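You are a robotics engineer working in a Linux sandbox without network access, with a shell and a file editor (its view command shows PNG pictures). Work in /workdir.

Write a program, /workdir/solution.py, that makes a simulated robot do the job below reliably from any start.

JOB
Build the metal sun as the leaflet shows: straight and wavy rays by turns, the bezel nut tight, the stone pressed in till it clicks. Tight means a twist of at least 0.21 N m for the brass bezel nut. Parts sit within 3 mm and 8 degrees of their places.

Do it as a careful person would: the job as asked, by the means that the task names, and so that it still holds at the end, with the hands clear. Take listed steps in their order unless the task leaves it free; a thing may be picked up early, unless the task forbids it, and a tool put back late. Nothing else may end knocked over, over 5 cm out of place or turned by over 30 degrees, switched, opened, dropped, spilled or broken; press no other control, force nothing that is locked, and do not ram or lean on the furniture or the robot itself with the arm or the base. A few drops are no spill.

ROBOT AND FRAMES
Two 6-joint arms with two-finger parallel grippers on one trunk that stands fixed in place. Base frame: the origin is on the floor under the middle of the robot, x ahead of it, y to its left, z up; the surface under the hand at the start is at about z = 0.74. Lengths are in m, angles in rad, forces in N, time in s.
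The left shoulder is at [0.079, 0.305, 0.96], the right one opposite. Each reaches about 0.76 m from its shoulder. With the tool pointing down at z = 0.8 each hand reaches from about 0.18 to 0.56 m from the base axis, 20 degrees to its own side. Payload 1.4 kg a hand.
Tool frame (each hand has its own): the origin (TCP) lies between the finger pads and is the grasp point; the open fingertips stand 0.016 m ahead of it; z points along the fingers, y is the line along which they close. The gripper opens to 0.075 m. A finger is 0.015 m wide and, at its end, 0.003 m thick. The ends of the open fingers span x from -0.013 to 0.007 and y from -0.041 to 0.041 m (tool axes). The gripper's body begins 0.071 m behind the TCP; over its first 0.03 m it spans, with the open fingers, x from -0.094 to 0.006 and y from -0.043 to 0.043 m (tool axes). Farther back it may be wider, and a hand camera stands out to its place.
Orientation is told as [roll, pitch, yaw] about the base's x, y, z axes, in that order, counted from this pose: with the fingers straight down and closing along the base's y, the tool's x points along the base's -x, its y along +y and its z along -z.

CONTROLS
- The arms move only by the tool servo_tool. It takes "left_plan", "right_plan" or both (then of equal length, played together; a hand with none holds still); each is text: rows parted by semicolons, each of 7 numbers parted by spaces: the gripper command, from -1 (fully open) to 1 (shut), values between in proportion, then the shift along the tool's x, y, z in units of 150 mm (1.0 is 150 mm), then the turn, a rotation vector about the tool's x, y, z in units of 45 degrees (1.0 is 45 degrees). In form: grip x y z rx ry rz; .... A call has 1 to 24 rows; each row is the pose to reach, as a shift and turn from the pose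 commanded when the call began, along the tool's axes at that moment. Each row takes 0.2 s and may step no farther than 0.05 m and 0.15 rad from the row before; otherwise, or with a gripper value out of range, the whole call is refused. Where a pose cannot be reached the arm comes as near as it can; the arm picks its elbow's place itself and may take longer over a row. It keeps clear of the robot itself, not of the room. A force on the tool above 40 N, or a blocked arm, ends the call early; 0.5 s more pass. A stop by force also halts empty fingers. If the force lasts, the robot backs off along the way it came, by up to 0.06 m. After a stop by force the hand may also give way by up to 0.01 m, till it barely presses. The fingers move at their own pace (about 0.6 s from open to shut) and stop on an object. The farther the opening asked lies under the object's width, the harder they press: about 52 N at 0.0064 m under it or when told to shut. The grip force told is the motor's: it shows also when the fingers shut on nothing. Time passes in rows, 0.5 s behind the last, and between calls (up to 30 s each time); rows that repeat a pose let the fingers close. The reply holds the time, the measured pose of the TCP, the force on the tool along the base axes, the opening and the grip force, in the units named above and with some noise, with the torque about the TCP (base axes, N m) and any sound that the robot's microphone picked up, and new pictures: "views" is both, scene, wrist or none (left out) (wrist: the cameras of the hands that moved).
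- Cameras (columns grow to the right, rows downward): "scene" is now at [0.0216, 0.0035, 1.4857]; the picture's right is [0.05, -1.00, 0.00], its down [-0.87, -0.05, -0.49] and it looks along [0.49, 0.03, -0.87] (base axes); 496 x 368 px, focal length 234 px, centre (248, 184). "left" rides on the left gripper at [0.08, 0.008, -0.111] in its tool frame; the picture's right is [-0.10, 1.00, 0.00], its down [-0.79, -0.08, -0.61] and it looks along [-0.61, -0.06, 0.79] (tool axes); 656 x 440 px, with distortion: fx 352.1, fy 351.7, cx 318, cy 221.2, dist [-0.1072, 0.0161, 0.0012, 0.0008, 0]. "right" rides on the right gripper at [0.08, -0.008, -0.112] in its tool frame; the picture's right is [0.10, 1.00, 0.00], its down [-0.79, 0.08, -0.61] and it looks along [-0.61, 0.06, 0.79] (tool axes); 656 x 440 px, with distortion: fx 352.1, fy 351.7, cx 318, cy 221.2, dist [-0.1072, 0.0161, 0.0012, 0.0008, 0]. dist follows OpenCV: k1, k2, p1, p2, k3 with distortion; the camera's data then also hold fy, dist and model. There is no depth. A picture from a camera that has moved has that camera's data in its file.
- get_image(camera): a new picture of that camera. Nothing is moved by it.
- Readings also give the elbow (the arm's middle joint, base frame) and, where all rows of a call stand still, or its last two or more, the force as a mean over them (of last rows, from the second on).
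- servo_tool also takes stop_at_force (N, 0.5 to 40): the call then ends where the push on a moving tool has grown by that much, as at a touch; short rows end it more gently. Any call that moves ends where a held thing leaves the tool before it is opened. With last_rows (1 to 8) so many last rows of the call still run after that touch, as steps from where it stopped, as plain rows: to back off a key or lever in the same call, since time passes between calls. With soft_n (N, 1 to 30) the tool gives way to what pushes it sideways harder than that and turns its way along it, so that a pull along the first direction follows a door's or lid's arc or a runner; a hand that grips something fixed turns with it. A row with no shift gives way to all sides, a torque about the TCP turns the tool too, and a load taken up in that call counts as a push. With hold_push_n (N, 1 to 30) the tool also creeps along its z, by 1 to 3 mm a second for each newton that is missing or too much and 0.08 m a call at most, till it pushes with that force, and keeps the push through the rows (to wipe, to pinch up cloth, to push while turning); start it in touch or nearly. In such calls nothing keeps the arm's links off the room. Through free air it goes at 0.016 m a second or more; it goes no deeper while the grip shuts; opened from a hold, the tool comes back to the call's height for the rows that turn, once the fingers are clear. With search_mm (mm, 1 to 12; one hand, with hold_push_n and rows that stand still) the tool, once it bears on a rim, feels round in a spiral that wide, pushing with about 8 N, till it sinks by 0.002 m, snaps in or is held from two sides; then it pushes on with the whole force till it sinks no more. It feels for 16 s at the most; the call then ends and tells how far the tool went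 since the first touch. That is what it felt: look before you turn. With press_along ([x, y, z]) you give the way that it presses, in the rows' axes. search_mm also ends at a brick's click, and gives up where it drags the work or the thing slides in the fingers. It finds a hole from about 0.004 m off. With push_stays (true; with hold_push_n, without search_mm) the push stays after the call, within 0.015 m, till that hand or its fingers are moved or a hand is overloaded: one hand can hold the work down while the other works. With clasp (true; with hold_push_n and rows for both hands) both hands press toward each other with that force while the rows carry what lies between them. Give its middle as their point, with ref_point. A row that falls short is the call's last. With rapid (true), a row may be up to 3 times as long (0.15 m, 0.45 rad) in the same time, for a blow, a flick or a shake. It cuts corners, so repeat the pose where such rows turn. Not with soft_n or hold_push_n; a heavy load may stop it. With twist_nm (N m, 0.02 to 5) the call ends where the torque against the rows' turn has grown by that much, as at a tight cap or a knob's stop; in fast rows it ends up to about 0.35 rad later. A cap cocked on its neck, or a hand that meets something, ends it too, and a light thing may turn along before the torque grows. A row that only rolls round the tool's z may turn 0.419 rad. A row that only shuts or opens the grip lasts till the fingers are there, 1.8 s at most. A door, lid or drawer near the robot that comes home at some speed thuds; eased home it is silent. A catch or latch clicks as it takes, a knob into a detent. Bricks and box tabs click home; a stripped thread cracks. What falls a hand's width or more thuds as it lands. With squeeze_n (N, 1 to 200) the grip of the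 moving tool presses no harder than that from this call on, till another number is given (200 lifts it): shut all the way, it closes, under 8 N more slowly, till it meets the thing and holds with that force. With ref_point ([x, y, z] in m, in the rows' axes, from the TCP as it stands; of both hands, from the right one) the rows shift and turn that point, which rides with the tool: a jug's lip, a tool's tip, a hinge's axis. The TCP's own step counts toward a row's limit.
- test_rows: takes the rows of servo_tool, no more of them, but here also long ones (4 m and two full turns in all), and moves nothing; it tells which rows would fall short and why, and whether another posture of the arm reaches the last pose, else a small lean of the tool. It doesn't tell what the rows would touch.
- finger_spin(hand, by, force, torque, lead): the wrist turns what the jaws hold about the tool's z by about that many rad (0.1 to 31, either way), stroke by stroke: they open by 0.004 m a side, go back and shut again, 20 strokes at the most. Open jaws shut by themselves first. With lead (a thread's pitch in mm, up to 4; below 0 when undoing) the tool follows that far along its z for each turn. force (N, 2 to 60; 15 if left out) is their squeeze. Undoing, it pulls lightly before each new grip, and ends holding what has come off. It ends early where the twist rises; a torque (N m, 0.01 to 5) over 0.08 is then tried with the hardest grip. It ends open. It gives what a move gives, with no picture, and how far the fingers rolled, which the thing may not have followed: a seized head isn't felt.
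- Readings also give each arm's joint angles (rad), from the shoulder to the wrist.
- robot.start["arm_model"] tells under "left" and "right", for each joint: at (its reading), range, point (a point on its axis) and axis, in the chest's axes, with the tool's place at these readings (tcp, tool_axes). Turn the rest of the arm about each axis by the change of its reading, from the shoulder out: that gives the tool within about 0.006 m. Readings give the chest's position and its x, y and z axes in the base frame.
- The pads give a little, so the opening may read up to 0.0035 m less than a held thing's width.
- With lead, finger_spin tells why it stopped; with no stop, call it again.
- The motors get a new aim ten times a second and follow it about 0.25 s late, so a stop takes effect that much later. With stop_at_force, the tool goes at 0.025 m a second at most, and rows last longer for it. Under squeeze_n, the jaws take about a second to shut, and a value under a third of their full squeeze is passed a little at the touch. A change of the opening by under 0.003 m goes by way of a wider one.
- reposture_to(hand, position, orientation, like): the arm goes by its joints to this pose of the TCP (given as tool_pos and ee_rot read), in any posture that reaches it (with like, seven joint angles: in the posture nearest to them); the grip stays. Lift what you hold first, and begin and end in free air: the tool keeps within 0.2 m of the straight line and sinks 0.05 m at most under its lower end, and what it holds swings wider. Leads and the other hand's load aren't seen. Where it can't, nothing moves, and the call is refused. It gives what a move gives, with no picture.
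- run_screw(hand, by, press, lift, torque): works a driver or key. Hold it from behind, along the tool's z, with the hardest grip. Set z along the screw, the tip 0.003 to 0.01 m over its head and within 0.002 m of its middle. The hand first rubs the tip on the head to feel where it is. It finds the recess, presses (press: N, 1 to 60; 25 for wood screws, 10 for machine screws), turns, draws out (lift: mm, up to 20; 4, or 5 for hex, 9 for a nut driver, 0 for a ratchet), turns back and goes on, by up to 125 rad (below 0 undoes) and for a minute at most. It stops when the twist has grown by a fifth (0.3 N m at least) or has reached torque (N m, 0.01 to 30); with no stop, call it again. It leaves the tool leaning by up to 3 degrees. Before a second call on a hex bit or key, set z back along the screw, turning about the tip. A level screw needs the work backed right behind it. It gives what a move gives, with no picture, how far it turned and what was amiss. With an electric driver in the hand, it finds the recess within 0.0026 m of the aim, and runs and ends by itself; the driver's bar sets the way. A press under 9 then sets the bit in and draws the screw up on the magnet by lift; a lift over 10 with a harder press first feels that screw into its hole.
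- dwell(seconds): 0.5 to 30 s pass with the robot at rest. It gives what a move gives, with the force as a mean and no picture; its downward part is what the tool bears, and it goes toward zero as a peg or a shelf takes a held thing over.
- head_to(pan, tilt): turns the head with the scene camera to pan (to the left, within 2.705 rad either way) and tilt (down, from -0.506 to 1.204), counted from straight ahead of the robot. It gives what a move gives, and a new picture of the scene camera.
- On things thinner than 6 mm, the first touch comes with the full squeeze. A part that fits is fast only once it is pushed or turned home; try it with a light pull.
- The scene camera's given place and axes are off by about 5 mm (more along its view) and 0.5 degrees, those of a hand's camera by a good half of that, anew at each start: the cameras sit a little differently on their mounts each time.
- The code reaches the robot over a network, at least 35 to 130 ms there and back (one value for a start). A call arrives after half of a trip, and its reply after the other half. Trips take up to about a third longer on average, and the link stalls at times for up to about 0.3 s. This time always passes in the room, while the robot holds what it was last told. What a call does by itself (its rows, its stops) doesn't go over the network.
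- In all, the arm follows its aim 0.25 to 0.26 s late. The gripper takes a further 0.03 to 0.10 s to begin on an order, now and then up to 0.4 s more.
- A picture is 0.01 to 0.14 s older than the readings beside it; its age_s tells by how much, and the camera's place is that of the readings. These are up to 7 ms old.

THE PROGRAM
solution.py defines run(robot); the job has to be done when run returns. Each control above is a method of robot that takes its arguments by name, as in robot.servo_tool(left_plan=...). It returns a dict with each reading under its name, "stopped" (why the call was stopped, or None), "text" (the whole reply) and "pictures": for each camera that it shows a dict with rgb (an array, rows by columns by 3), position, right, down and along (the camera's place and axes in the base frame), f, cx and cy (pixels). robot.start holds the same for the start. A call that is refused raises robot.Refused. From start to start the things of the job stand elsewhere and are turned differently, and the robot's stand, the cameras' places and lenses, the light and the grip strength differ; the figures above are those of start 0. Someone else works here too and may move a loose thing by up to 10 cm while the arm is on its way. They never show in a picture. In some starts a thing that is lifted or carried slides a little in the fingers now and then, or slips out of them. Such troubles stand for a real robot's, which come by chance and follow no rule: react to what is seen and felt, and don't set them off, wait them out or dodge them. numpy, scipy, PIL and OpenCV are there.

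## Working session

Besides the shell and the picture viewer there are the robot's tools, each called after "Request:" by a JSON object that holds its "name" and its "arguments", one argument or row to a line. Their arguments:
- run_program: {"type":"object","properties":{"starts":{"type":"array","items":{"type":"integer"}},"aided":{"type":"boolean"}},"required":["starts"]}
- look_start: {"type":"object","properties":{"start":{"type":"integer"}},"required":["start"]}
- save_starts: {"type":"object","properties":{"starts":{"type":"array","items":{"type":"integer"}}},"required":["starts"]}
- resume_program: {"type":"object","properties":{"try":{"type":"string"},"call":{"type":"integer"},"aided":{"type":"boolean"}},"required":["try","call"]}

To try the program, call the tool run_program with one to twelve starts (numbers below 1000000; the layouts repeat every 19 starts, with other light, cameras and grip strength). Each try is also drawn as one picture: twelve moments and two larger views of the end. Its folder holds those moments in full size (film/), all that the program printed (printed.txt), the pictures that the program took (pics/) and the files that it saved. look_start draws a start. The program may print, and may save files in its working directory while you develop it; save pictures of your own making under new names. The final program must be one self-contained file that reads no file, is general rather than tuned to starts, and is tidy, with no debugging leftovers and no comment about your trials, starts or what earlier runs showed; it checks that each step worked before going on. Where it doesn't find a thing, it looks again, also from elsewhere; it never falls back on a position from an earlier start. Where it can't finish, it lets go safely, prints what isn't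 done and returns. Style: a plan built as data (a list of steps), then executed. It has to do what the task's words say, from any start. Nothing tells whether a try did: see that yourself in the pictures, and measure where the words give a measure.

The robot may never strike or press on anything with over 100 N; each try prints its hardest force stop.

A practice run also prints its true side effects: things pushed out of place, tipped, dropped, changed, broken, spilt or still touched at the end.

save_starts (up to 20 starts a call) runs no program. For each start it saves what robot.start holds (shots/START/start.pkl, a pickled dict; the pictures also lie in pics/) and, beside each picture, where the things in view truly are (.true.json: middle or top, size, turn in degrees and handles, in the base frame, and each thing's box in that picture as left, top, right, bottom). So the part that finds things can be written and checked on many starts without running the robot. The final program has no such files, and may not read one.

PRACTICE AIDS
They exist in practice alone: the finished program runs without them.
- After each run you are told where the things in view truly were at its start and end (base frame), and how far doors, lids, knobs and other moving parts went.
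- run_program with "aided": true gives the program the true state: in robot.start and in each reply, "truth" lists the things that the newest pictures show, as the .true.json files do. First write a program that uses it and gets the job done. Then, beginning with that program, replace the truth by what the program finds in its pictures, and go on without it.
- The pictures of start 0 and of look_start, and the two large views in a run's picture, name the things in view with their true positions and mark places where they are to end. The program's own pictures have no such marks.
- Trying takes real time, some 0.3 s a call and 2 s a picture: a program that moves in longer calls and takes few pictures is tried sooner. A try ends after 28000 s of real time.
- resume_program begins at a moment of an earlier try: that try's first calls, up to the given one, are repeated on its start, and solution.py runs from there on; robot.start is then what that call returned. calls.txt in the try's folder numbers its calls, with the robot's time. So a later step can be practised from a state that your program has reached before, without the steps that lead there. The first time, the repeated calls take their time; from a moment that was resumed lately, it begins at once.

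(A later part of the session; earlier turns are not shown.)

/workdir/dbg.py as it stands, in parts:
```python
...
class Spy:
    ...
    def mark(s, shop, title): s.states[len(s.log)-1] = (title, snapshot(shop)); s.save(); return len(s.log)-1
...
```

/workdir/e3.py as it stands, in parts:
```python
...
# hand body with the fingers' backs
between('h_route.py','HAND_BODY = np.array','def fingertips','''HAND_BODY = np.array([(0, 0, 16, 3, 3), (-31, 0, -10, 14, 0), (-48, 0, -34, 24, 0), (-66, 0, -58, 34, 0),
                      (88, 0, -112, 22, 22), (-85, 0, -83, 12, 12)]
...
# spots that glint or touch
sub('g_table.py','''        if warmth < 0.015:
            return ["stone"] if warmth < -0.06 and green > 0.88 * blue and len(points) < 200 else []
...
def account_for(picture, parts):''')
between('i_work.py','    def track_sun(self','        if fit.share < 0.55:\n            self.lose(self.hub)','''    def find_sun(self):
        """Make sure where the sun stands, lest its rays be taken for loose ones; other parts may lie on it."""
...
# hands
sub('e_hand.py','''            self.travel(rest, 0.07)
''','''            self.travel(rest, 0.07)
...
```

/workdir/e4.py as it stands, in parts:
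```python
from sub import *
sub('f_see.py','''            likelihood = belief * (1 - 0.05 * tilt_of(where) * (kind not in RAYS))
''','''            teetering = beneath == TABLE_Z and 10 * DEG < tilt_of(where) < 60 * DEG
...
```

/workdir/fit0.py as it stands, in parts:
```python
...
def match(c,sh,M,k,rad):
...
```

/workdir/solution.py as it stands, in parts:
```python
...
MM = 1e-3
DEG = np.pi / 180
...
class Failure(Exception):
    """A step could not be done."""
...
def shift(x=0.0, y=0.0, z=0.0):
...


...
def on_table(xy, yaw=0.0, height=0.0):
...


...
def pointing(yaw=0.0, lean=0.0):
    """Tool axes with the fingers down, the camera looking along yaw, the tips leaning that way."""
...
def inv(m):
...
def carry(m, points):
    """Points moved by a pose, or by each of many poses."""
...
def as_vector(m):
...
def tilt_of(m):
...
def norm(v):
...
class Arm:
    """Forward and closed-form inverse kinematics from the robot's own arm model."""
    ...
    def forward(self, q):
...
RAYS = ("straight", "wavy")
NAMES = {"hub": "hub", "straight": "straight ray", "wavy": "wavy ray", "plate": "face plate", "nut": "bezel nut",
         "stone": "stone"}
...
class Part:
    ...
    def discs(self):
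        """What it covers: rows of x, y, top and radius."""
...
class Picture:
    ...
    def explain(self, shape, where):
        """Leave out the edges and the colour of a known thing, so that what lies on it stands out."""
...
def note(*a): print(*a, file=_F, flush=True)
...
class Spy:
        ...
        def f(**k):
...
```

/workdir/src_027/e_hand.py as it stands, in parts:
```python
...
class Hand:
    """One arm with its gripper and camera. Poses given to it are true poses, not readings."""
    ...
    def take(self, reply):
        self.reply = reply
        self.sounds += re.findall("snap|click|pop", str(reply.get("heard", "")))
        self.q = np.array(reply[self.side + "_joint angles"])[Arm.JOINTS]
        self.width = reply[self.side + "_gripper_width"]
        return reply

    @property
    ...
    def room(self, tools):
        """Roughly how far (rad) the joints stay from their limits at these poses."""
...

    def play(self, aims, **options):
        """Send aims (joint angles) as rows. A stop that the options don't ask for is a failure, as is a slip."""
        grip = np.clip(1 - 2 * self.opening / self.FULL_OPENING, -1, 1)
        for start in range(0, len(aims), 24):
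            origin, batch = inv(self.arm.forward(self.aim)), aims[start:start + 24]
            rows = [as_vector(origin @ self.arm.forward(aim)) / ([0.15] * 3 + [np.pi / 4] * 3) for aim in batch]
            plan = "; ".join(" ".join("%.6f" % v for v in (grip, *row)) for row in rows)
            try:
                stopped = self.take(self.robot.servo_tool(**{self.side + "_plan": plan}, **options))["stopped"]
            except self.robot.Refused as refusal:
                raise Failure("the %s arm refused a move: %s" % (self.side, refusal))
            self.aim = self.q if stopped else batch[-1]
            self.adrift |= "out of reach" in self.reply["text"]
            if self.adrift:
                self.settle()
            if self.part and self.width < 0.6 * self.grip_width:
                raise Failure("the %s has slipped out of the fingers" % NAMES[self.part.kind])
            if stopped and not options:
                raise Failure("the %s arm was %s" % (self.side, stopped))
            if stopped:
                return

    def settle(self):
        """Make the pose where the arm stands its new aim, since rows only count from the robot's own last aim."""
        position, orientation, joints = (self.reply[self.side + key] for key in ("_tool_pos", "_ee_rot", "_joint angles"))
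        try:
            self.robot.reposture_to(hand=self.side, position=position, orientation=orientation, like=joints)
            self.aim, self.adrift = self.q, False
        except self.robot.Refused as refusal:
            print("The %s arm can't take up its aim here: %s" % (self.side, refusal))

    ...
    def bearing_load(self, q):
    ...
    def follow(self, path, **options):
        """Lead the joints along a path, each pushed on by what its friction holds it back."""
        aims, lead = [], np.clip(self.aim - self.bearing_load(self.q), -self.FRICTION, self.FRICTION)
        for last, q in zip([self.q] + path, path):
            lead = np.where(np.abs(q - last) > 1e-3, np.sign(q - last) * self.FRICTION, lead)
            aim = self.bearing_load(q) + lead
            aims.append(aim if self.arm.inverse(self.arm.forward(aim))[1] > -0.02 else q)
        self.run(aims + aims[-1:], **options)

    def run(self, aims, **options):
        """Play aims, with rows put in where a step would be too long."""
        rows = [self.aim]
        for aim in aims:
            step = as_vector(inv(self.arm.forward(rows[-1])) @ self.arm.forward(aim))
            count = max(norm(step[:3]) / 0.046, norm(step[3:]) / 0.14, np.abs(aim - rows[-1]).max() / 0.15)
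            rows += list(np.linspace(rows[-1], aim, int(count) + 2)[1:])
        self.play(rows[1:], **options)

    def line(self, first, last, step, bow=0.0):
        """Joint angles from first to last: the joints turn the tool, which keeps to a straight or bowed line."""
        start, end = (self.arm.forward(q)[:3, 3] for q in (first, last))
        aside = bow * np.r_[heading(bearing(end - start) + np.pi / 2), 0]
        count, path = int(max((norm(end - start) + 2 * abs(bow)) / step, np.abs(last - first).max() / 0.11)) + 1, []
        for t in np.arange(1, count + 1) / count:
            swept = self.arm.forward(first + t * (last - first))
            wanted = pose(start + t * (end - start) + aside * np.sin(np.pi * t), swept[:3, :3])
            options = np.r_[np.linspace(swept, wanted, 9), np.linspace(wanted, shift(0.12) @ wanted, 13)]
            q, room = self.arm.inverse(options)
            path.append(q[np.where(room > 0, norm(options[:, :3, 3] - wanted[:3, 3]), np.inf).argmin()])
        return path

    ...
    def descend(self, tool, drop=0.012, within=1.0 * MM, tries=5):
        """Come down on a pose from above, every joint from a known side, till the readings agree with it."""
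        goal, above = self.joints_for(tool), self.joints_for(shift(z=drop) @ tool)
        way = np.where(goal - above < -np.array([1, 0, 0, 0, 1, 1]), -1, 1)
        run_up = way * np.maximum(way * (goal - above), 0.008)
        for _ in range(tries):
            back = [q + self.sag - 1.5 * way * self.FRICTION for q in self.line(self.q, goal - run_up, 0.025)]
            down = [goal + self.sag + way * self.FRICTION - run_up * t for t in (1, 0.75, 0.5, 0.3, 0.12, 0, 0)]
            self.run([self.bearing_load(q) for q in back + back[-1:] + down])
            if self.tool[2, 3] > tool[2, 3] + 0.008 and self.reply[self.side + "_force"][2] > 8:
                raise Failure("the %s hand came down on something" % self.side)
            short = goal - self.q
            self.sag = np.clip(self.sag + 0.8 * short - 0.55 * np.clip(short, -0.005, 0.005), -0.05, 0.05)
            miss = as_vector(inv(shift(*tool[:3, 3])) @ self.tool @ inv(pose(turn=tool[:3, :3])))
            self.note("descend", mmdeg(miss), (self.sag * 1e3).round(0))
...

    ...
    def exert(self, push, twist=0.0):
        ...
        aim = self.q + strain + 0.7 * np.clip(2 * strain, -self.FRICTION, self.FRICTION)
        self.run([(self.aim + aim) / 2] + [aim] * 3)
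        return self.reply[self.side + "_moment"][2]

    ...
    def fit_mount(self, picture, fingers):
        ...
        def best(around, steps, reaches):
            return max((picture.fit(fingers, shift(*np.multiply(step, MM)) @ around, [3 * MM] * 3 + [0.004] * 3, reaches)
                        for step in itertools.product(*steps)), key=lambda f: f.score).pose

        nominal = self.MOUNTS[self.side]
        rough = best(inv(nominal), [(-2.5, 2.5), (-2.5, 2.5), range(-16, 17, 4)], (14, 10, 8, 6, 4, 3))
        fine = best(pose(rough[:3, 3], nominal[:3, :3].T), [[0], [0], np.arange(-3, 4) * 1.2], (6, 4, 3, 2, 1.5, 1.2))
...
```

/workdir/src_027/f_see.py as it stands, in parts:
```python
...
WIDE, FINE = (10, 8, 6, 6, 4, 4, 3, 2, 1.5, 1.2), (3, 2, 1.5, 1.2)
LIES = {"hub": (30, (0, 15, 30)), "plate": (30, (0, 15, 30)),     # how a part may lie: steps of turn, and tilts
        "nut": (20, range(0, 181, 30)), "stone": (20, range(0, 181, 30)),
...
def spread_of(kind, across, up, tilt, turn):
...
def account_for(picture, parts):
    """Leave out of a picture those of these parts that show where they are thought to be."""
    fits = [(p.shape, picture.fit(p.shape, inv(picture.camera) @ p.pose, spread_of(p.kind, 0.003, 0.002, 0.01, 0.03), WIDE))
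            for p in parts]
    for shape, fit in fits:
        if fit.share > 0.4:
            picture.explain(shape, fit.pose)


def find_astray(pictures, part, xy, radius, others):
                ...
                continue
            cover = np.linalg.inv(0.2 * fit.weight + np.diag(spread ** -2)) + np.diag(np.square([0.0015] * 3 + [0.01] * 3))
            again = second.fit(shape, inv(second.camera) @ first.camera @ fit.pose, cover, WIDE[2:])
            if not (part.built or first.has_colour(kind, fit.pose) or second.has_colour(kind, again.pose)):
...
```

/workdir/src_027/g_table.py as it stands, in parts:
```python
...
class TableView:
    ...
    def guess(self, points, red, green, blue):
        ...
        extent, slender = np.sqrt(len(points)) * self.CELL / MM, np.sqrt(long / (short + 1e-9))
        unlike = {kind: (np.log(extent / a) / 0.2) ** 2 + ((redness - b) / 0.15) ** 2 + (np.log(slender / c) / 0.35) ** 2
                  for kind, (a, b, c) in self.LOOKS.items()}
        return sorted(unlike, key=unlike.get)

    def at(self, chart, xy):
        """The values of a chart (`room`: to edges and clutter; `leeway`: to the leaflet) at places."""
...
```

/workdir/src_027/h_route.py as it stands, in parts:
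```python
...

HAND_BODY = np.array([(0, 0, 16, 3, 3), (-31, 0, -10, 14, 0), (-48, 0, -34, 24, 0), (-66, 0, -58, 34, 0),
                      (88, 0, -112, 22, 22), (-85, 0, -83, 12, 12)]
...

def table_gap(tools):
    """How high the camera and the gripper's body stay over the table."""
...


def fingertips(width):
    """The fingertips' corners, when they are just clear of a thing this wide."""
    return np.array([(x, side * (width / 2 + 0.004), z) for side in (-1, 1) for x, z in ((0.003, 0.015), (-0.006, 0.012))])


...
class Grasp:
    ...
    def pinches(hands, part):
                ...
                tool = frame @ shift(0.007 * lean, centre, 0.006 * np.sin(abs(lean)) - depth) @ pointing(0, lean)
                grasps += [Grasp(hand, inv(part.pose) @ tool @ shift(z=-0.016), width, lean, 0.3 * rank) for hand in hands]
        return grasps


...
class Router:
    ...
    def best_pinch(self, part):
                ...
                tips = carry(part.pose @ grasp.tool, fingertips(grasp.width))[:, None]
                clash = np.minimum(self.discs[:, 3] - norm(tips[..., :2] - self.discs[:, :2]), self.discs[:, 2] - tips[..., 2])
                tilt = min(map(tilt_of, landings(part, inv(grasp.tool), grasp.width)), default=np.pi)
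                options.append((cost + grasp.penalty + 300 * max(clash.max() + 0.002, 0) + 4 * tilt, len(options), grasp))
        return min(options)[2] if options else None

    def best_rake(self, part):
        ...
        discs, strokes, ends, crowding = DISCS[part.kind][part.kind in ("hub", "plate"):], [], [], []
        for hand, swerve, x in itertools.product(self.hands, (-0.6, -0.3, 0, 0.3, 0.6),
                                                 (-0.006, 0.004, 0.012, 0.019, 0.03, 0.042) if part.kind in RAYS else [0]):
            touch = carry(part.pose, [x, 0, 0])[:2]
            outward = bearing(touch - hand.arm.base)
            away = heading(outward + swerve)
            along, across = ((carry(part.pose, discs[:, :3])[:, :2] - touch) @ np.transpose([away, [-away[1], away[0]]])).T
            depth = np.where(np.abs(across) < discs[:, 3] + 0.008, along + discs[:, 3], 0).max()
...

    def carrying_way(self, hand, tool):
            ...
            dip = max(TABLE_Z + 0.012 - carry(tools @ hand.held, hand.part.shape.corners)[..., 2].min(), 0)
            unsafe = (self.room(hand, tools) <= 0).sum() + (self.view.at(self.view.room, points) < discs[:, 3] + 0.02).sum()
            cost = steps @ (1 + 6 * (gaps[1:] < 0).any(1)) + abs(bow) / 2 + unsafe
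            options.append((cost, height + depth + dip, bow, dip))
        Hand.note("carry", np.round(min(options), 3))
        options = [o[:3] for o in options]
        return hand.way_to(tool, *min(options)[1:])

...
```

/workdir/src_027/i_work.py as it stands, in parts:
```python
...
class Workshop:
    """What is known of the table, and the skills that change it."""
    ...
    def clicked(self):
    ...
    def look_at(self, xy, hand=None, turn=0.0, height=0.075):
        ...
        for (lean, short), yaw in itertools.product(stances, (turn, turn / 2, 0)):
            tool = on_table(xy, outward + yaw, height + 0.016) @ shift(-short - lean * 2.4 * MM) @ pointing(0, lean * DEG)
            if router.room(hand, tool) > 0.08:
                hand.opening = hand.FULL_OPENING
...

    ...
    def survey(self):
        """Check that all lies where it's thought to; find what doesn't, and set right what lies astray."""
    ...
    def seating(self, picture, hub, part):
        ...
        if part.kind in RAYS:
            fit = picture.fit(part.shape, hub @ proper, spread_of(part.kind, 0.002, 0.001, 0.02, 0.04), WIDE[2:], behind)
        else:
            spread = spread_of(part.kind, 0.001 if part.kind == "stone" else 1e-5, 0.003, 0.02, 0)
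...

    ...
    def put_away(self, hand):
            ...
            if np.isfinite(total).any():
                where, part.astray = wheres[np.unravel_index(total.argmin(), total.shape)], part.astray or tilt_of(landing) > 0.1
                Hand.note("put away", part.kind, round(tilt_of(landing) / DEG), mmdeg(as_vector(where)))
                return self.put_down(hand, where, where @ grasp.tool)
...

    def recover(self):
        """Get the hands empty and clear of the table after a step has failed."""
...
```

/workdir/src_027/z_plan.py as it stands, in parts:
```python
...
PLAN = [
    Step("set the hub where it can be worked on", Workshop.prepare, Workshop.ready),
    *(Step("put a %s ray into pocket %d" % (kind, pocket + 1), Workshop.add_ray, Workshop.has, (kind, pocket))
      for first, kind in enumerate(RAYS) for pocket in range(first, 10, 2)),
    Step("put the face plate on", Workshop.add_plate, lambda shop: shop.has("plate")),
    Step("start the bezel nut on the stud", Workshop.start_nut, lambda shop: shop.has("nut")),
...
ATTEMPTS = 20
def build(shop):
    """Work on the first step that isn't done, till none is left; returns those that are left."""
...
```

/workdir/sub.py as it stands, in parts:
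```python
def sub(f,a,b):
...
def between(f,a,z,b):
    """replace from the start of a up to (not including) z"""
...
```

```bash
cd /workdir && cat > ed28.py <<'EOF'
from sub import *
# ---- rows: one method, spaced anew for every call
between('e_hand.py','    def play(self, aims, **options):','    def settle(self):','''    def spaced(self, aims):
        """The aims, with more put in where a step would be too long for one row."""
        rows = [self.aim]
        for aim in aims:
            step = as_vector(inv(self.arm.forward(rows[-1])) @ self.arm.forward(aim))
            count = max(norm(step[:3]) / 0.046, norm(step[3:]) / 0.14, np.abs(aim - rows[-1]).max() / 0.15)
            rows += list(np.linspace(rows[-1], aim, int(count) + 2)[1:])
        return rows[1:]

    def play(self, aims, **options):
        """Send aims (joint angles) as rows. A stop that the options don't ask for is a failure, as is a slip."""
        grip = np.clip(1 - 2 * self.opening / self.FULL_OPENING, -1, 1)
        while aims:
            aims, origin = self.spaced(aims), inv(self.arm.forward(self.aim))
            batch, aims = aims[:24], aims[24:]
            rows = [as_vector(origin @ self.arm.forward(aim)) / ([0.15] * 3 + [np.pi / 4] * 3) for aim in batch]
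            plan = "; ".join(" ".join("%.6f" % v for v in (grip, *row)) for row in rows)
            try:
                stopped = self.take(self.robot.servo_tool(**{self.side + "_plan": plan}, **options))["stopped"]
            except self.robot.Refused as refusal:
                raise Failure("the %s arm refused a move: %s" % (self.side, refusal))
            self.aim = self.q if stopped else batch[-1]
            self.adrift |= "out of reach" in self.reply["text"]
            if self.adrift:
                self.settle()
            if self.part and self.width < 0.6 * self.grip_width:
                raise Failure("the %s has slipped out of the fingers" % NAMES[self.part.kind])
            if stopped and not options:
                raise Failure("the %s arm was %s" % (self.side, stopped))
            if stopped:
                return

''')
between('e_hand.py','    def run(self, aims, **options):','    def line(self','')
sub('e_hand.py','self.run(aims + aims[-1:], **options)','self.play(aims + aims[-1:], **options)')
sub('e_hand.py','self.run([self.bearing_load(q) for q in back','self.play([self.bearing_load(q) for q in back')
sub('e_hand.py','self.run([(self.aim + aim) / 2]','self.play([(self.aim + aim) / 2]')
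# ---- long lines
sub('e_hand.py','''        position, orientation, joints = (self.reply[self.side + key] for key in ("_tool_pos", "_ee_rot", "_joint angles"))
        try:
            self.robot.reposture_to(hand=self.side, position=position, orientation=orientation, like=joints)
''','''        try:
            self.robot.reposture_to(hand=self.side, position=self.reading("tool_pos"),
                                    orientation=self.reading("ee_rot"), like=self.reading("joint angles"))
''')
sub('e_hand.py','''        self.q = np.array(reply[self.side + "_joint angles"])[Arm.JOINTS]
        self.width = reply[self.side + "_gripper_width"]
        return reply
''','''        self.q = np.array(self.reading("joint angles"))[Arm.JOINTS]
        self.width = self.reading("gripper_width")
        return reply

    def reading(self, name):
        return self.reply[self.side + "_" + name]
''')
sub('e_hand.py','self.reply[self.side + "_force"][2] > 8','self.reading("force")[2] > 8')
s=open('src/e_hand.py').read(); s=s.replace('return self.reply[self.side + "_moment"][2]','return self.reading("moment")[2]'); open('src/e_hand.py','w').write(s)
sub('e_hand.py','''            return max((picture.fit(fingers, shift(*np.multiply(step, MM)) @ around, [3 * MM] * 3 + [0.004] * 3, reaches)
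                        for step in itertools.product(*steps)), key=lambda f: f.score).pose

        nominal = self.MOUNTS[self.side]
''','''            return max((picture.fit(fingers, shift(*np.multiply(step, MM)) @ around, spread, reaches)
                        for step in itertools.product(*steps)), key=lambda f: f.score).pose

        nominal, spread = self.MOUNTS[self.side], [3 * MM] * 3 + [0.004] * 3
''')
sub('f_see.py','''    fits = [(p.shape, picture.fit(p.shape, inv(picture.camera) @ p.pose, spread_of(p.kind, 0.003, 0.002, 0.01, 0.03), WIDE))
            for p in parts]
    for shape, fit in fits:
        if fit.share > 0.4:
            picture.explain(shape, fit.pose)
''','''    fits = [picture.fit(p.shape, inv(picture.camera) @ p.pose, spread_of(p.kind, 0.003, 0.002, 0.01, 0.03), WIDE)
            for p in parts]
    for part, fit in zip(parts, fits):
        if fit.share > 0.4:
            picture.explain(part.shape, fit.pose)
''')
sub('f_see.py','''            cover = np.linalg.inv(0.2 * fit.weight + np.diag(spread ** -2)) + np.diag(np.square([0.0015] * 3 + [0.01] * 3))
''','''            cover = np.linalg.inv(0.2 * fit.weight + np.diag(spread ** -2)) + BETWEEN_VIEWS
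''')
sub('f_see.py','''LIES = {''','''BETWEEN_VIEWS = np.diag(np.square([1.5 * MM] * 3 + [0.01] * 3))    # how far two pictures may disagree on a pose
LIES = {''')
sub('g_table.py','''        unlike = {kind: (np.log(extent / a) / 0.2) ** 2 + ((redness - b) / 0.15) ** 2 + (np.log(slender / c) / 0.35) ** 2
''','''        unlike = {kind: norm([np.log(extent / a) / 0.2, (redness - b) / 0.15, np.log(slender / c) / 0.35])
''')
between('h_route.py','HAND_BODY = np.array(','def table_gap','''# Points of the fingertips, the fingers' backs, the camera and the gripper's body, and their reach across and down.
HAND_BODY = np.array([(0, 0, 16, 3, 3), (-31, 0, -10, 14, 0), (-48, 0, -34, 24, 0), (-66, 0, -58, 34, 0),
                      (88, 0, -112, 22, 22), (-85, 0, -83, 12, 12)]
                     + [(x, y, -83, 12, 12) for x in (-85, -3) for y in (-40, 40)]) * MM


''')
sub('h_route.py','''    return np.array([(x, side * (width / 2 + 0.004), z) for side in (-1, 1) for x, z in ((0.003, 0.015), (-0.006, 0.012))])
''','''    half = width / 2 + 0.004
    return np.array([(x, y, z) for y in (-half, half) for x, z in ((0.003, 0.015), (-0.006, 0.012))])
''')
sub('h_route.py','''                grasps += [Grasp(hand, inv(part.pose) @ tool @ shift(z=-0.016), width, lean, 0.3 * rank) for hand in hands]
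''','''                tool = inv(part.pose) @ tool @ shift(z=-0.016)
                grasps += [Grasp(hand, tool, width, lean, 0.3 * rank) for hand in hands]
''')
sub('h_route.py','''                clash = np.minimum(self.discs[:, 3] - norm(tips[..., :2] - self.discs[:, :2]), self.discs[:, 2] - tips[..., 2])
''','''                overlap = self.discs[:, 3] - norm(tips[..., :2] - self.discs[:, :2])
                clash = max(np.minimum(overlap, self.discs[:, 2] - tips[..., 2]).max() + 0.002, 0)
''')
sub('h_route.py','300 * max(clash.max() + 0.002, 0) + 4 * tilt','300 * clash + 4 * tilt')
sub('h_route.py','''        for hand, swerve, x in itertools.product(self.hands, (-0.6, -0.3, 0, 0.3, 0.6),
                                                 (-0.006, 0.004, 0.012, 0.019, 0.03, 0.042) if part.kind in RAYS else [0]):
''','''        centres = carry(part.pose, discs[:, :3])[:, :2]
        touches = (-0.006, 0.004, 0.012, 0.019, 0.03, 0.042) if part.kind in RAYS else [0]
        for hand, swerve, x in itertools.product(self.hands, (-0.6, -0.3, 0, 0.3, 0.6), touches):
''')
sub('h_route.py','''((carry(part.pose, discs[:, :3])[:, :2] - touch) @ np.transpose([away, [-away[1], away[0]]])).T''','''((centres - touch) @ np.transpose([away, [-away[1], away[0]]])).T''')
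sub('h_route.py','''            unsafe = (self.room(hand, tools) <= 0).sum() + (self.view.at(self.view.room, points) < discs[:, 3] + 0.02).sum()
''','''            unsafe = (self.view.at(self.view.room, points) < discs[:, 3] + 0.02).sum()
            unsafe += (self.room(hand, tools) <= 0).sum()
''')
sub('h_route.py','''            options.append((cost, height + depth + dip, bow, dip))
        Hand.note("carry", np.round(min(options), 3))
        options = [o[:3] for o in options]
''','''            options.append((cost, height + depth + dip, bow))
        Hand.note("carry", np.round(min(options), 3))
''')
sub('i_work.py','''            tool = on_table(xy, outward + yaw, height + 0.016) @ shift(-short - lean * 2.4 * MM) @ pointing(0, lean * DEG)
''','''            above = on_table(xy, outward + yaw, height + 0.016)
            tool = above @ shift(-short - lean * 2.4 * MM) @ pointing(0, lean * DEG)
''')
sub('i_work.py','''            fit = picture.fit(part.shape, hub @ proper, spread_of(part.kind, 0.002, 0.001, 0.02, 0.04), WIDE[2:], behind)
''','''            spread = spread_of(part.kind, 0.002, 0.001, 0.02, 0.04)
            fit = picture.fit(part.shape, hub @ proper, spread, WIDE[2:], behind)
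''')
sub('i_work.py','''                where, part.astray = wheres[np.unravel_index(total.argmin(), total.shape)], part.astray or tilt_of(landing) > 0.1
''','''                where = wheres[np.unravel_index(total.argmin(), total.shape)]
                part.astray = part.astray or tilt_of(landing) > 0.1
''')
EOF
./py ed28.py && cat > mkfinal.py <<'EOF'
import glob,re
s=''.join(open(f).read() for f in sorted(glob.glob('/workdir/src/[a-z]_*.py')))
s=''.join(l for l in s.splitlines(True) if not re.match(r'\s*(Hand|self)\.note\(',l))
open('/workdir/solution.py','w').write(s.rstrip()+'\n')
EOF
./py mkfinal.py && python lint.py /workdir/solution.py x; awk 'length>120 {print FNR": "length}' solution.py; wc solution.py; python -m pyflakes solution.py 2>&1 | head; python -m pycodestyle --max-line-length=120 solution.py 2>&1 | head; grep -n "note\b\|mmdeg\|truth\|open(" solution.py
```

```text
unused ['run']
  2055  13344 106908 solution.py
python3.13: No module named pyflakes
python3.13: No module named pycodestyle
946:    """Find a part in a hand's picture, learn from it, and note its pose as that hand sees it from here."""
```

```bash
cd /workdir && cat > ed28b.py <<'EOF'
from sub import *
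between('z_plan.py','def build(shop):',None,'''def undone(shop):
    return [step for step in PLAN if not step.done(shop, *step.arguments)]


def carry_out(shop, step):
    """Begin with empty hands and a fresh look at the table, which may show that an earlier step is due again."""
    shop.recover()
    shop.survey()
    if undone(shop)[:1] == [step]:
        step.skill(shop, *step.arguments)


def attempt(title, action, *arguments):
    """Run an action; whatever goes wrong in it is told, so that the robot can still try again or let go."""
    try:
        action(*arguments)
    except Exception as trouble:
        print("Trouble (%s): %s." % (title, trouble))
        Hand.note("TROUBLE", trouble, "" if isinstance(trouble, Failure) else "CRASH " + __import__("traceback").format_exc())


def run(robot):
    shop, attempts = Workshop(robot), Counter()
    while (left := undone(shop)) and attempts[left[0].title] < ATTEMPTS:
        attempts[left[0].title] += 1
        Hand.note("=====", left[0].title, shop.robot.mark(shop, left[0].title))
        attempt(left[0].title, carry_out, shop, left[0])
    attempt("let go", shop.recover)
    attempt("get the hands clear", shop.park)
    if left:
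        print("Not done: %s." % "; ".join(step.title for step in left))
    else:
        print("The sun is built: the nut is tightened with %.2f N m, and the stone has clicked." % shop.twist)
''')
EOF
./py ed28b.py && sh build.sh x3.py; cat sm.sh tr.sh; grep -n "build(" x*.py lib.py | head
```

```text
#!/bin/sh
# sm.sh RUN: troubles of each start
for d in runs/$1_start*; do echo "== $d: calls $(wc -l < $d/calls.txt), $(tail -1 $d/calls.txt | cut -d' ' -f2) s; retries $(grep '^SUNK' $d/dbg.txt | awk '$2!=0||$3!=0' | wc -l), off $(grep -c '^OFF' $d/dbg.txt), reach $(grep -c 'out of reach' $d/dbg.txt)"; cut -c1-150 $d/printed.txt; done
#!/bin/sh
# tr.sh RUN_S [before] [after]: context of each trouble
grep -v -E '^(descend|# [0-9]+ head_to|sits (straight|wavy).* (0\.[89][0-9]*|1\.0)$)' runs/$1/dbg.txt | awk '/^# pic/{p=$3;next} {printf "%s|%s\n",p,$0}' | grep -B${2:-4} -A${3:-6} TROUBLE | cut -c1-190
x8.py:6:        build(shop,PLAN[-4:])
x9.py:47:        try: note('LEFT',[s.title for s in build(shop)])
```

Request:
{"name": "run_program", "arguments": {
  "starts": [38],
  "aided": true
}}

```text
start 38: the program ran to its end; ended at 1668 s after 821 calls; force stops 0; side effects: none; picture: runs/028_start38/film.png
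truly, at the start (base frame, m): sun hub middle [0.376, -0.014, 0.754], turned -94.0 degrees; straight brass ray middle [0.403, 0.302, 0.745], turned 90.0 degrees; wavy copper ray middle [0.457, -0.265, 0.745], turned -83.0 degrees; straight brass ray middle [0.385, -0.243, 0.745], turned -91.0 degrees; wavy copper ray middle [0.41, 0.126, 0.745], turned -173.0 degrees; straight brass ray middle [0.57, -0.011, 0.745], turned -114.0 degrees; wavy copper ray middle [0.306, -0.234, 0.745], turned -67.0 degrees; straight brass ray middle [0.61, -0.128, 0.745], turned -112.0 degrees; wavy copper ray middle [0.585, 0.107, 0.745], turned 6.0 degrees; straight brass ray middle [0.454, -0.023, 0.745], turned -88.0 degrees; wavy copper ray middle [0.379, -0.143, 0.745], turned 29.0 degrees; copper face plate middle [0.467, 0.47, 0.747], turned 27.0 degrees; brass bezel nut middle [0.447, -0.344, 0.748], turned -73.0 degrees; turquoise centre stone middle [0.395, -0.454, 0.748], turned 55.0 degrees; polish tin middle [0.42, 0.675, 0.748], turned -98.0 degrees
truly, at the end (base frame, m): sun hub middle [0.403, -0.072, 0.754], turned 47.0 degrees; straight brass ray middle [0.33, -0.087, 0.745], turned -167.0 degrees; wavy copper ray middle [0.472, -0.056, 0.745], turned 13.0 degrees; straight brass ray middle [0.396, -0.146, 0.745], turned -95.0 degrees; wavy copper ray middle [0.339, -0.043, 0.745], turned 156.0 degrees; straight brass ray middle [0.456, -0.015, 0.745], turned 47.0 degrees; wavy copper ray middle [0.439, -0.132, 0.745], turned -59.0 degrees; straight brass ray middle [0.366, -0.005, 0.745], turned 120.0 degrees; wavy copper ray middle [0.357, -0.124, 0.745], turned -131.0 degrees; straight brass ray middle [0.472, -0.102, 0.745], turned -23.0 degrees; wavy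 copper ray middle [0.411, 0.0, 0.745], turned 84.0 degrees; copper face plate middle [0.404, -0.071, 0.755], turned 111.0 degrees; turquoise centre stone middle [0.403, -0.072, 0.781], turned 103.0 degrees; polish tin middle [0.42, 0.675, 0.748], turned -98.0 degrees
truly, parts that move: teal mailer lid flap turns from 90 (shut) to 0 (open) degrees: -0 at the start, -0 to -0 on the way, -0 at the end
The sun is built: the nut is tightened with 0.31 N m, and the stone has clicked.
```

View /workdir/runs/028_start38/film.png

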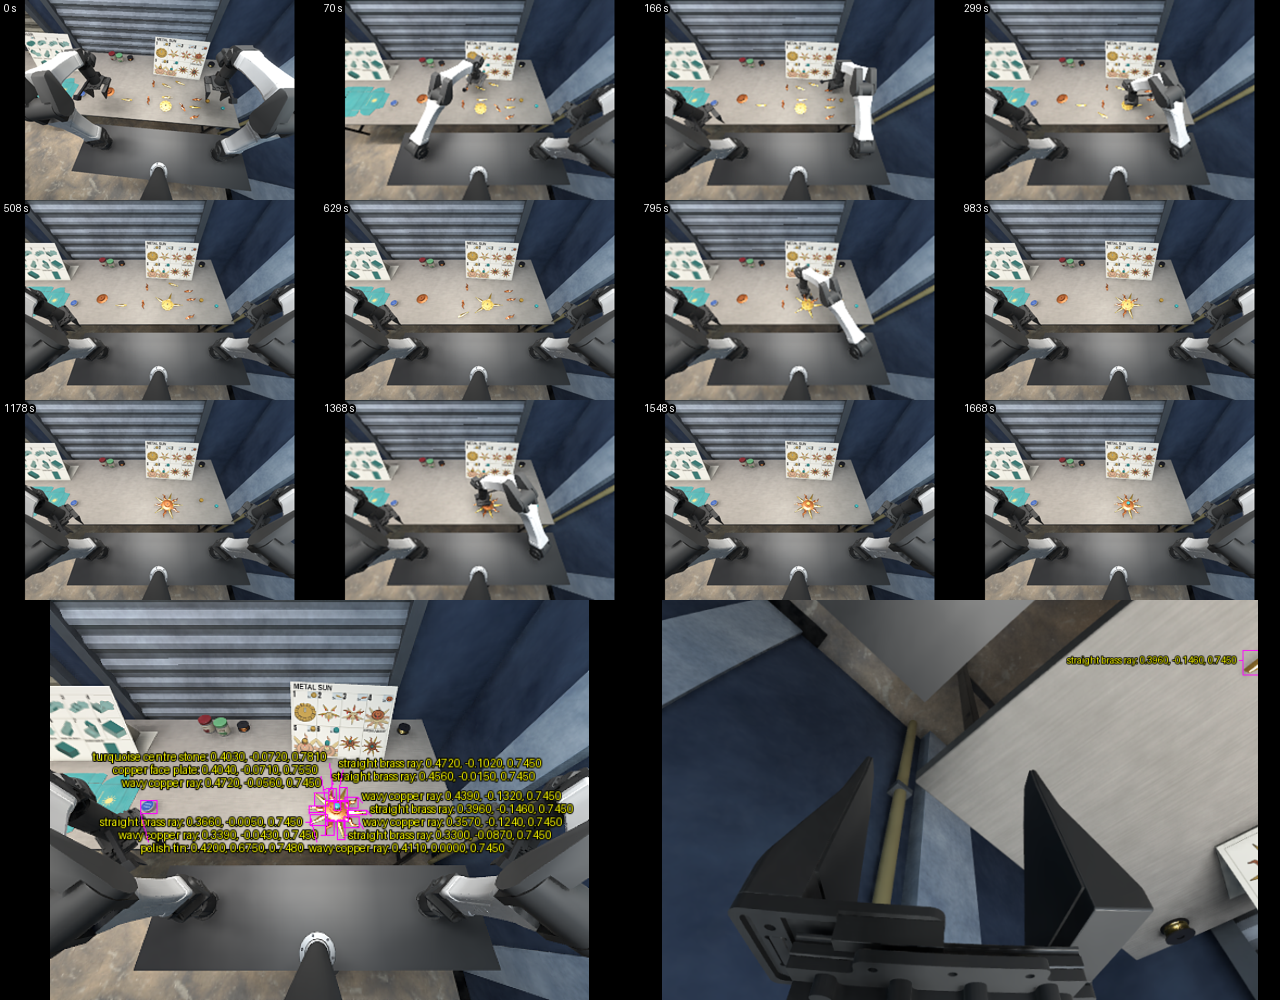

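```bash
cd /workdir; sh sm.sh 028; ls runs/028_start38 runs/028_start38/film; ./py mkfinal.py && python lint.py /workdir/solution.py x; tail -52 solution.py; cp -r src src_028; md5sum solution.py; cp solution.py final_028.py
```

```text
== runs/028_start38: calls 821, 1668.4 s; retries 0, off 0, reach 0
The sun is built: the nut is tightened with 0.31 N m, and the stone has clicked.
runs/028_start38:
calls.txt
dbg.txt
film
film.png
log.pkl
pics
printed.txt
solution.py
states.pkl

runs/028_start38/film:
00_0s.png
01_70s.png
02_166s.png
03_299s.png
04_508s.png
05_629s.png
06_795s.png
07_983s.png
08_1178s.png
09_1368s.png
10_1548s.png
11_1668s.png
unused ['run']
class Step:
    title: str
    skill: Callable     # does the step, or raises Failure
    done: Callable      # tells whether the step is done
    arguments: tuple = ()


PLAN = [
    Step("set the hub where it can be worked on", Workshop.prepare, Workshop.ready),
    *(Step("put a %s ray into pocket %d" % (kind, pocket + 1), Workshop.add_ray, Workshop.has, (kind, pocket))
      for first, kind in enumerate(RAYS) for pocket in range(first, 10, 2)),
    Step("put the face plate on", Workshop.add_plate, lambda shop: shop.has("plate")),
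    Step("start the bezel nut on the stud", Workshop.start_nut, lambda shop: shop.has("nut")),
    Step("screw the bezel nut tight", Workshop.tighten_nut, lambda shop: shop.twist > 1.3 * TIGHT),
    Step("set the stone on the bezel", Workshop.add_stone, lambda shop: shop.has("stone")),
    Step("press the stone in till it clicks", Workshop.press_stone, lambda shop: shop.pressed and shop.clicked()),
    Step("look the finished sun over", Workshop.last_look, lambda shop: shop.finished),
]
ATTEMPTS = 20


def undone(shop):
    return [step for step in PLAN if not step.done(shop, *step.arguments)]


def carry_out(shop, step):
    """Begin with empty hands and a fresh look at the table, which may show that an earlier step is due again."""
    shop.recover()
    shop.survey()
    if undone(shop)[:1] == [step]:
        step.skill(shop, *step.arguments)


def attempt(title, action, *arguments):
    """Run an action; whatever goes wrong in it is told, so that the robot can still try again or let go."""
    try:
        action(*arguments)
    except Exception as trouble:
        print("Trouble (%s): %s." % (title, trouble))


def run(robot):
    shop, attempts = Workshop(robot), Counter()
    while (left := undone(shop)) and attempts[left[0].title] < ATTEMPTS:
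        attempts[left[0].title] += 1
        attempt(left[0].title, carry_out, shop, left[0])
    attempt("let go", shop.recover)
    attempt("get the hands clear", shop.park)
    if left:
        print("Not done: %s." % "; ".join(step.title for step in left))
    else:
        print("The sun is built: the nut is tightened with %.2f N m, and the stone has clicked." % shop.twist)
88844de98a9bdff2d8847c1bcb1f73cc  solution.py
```

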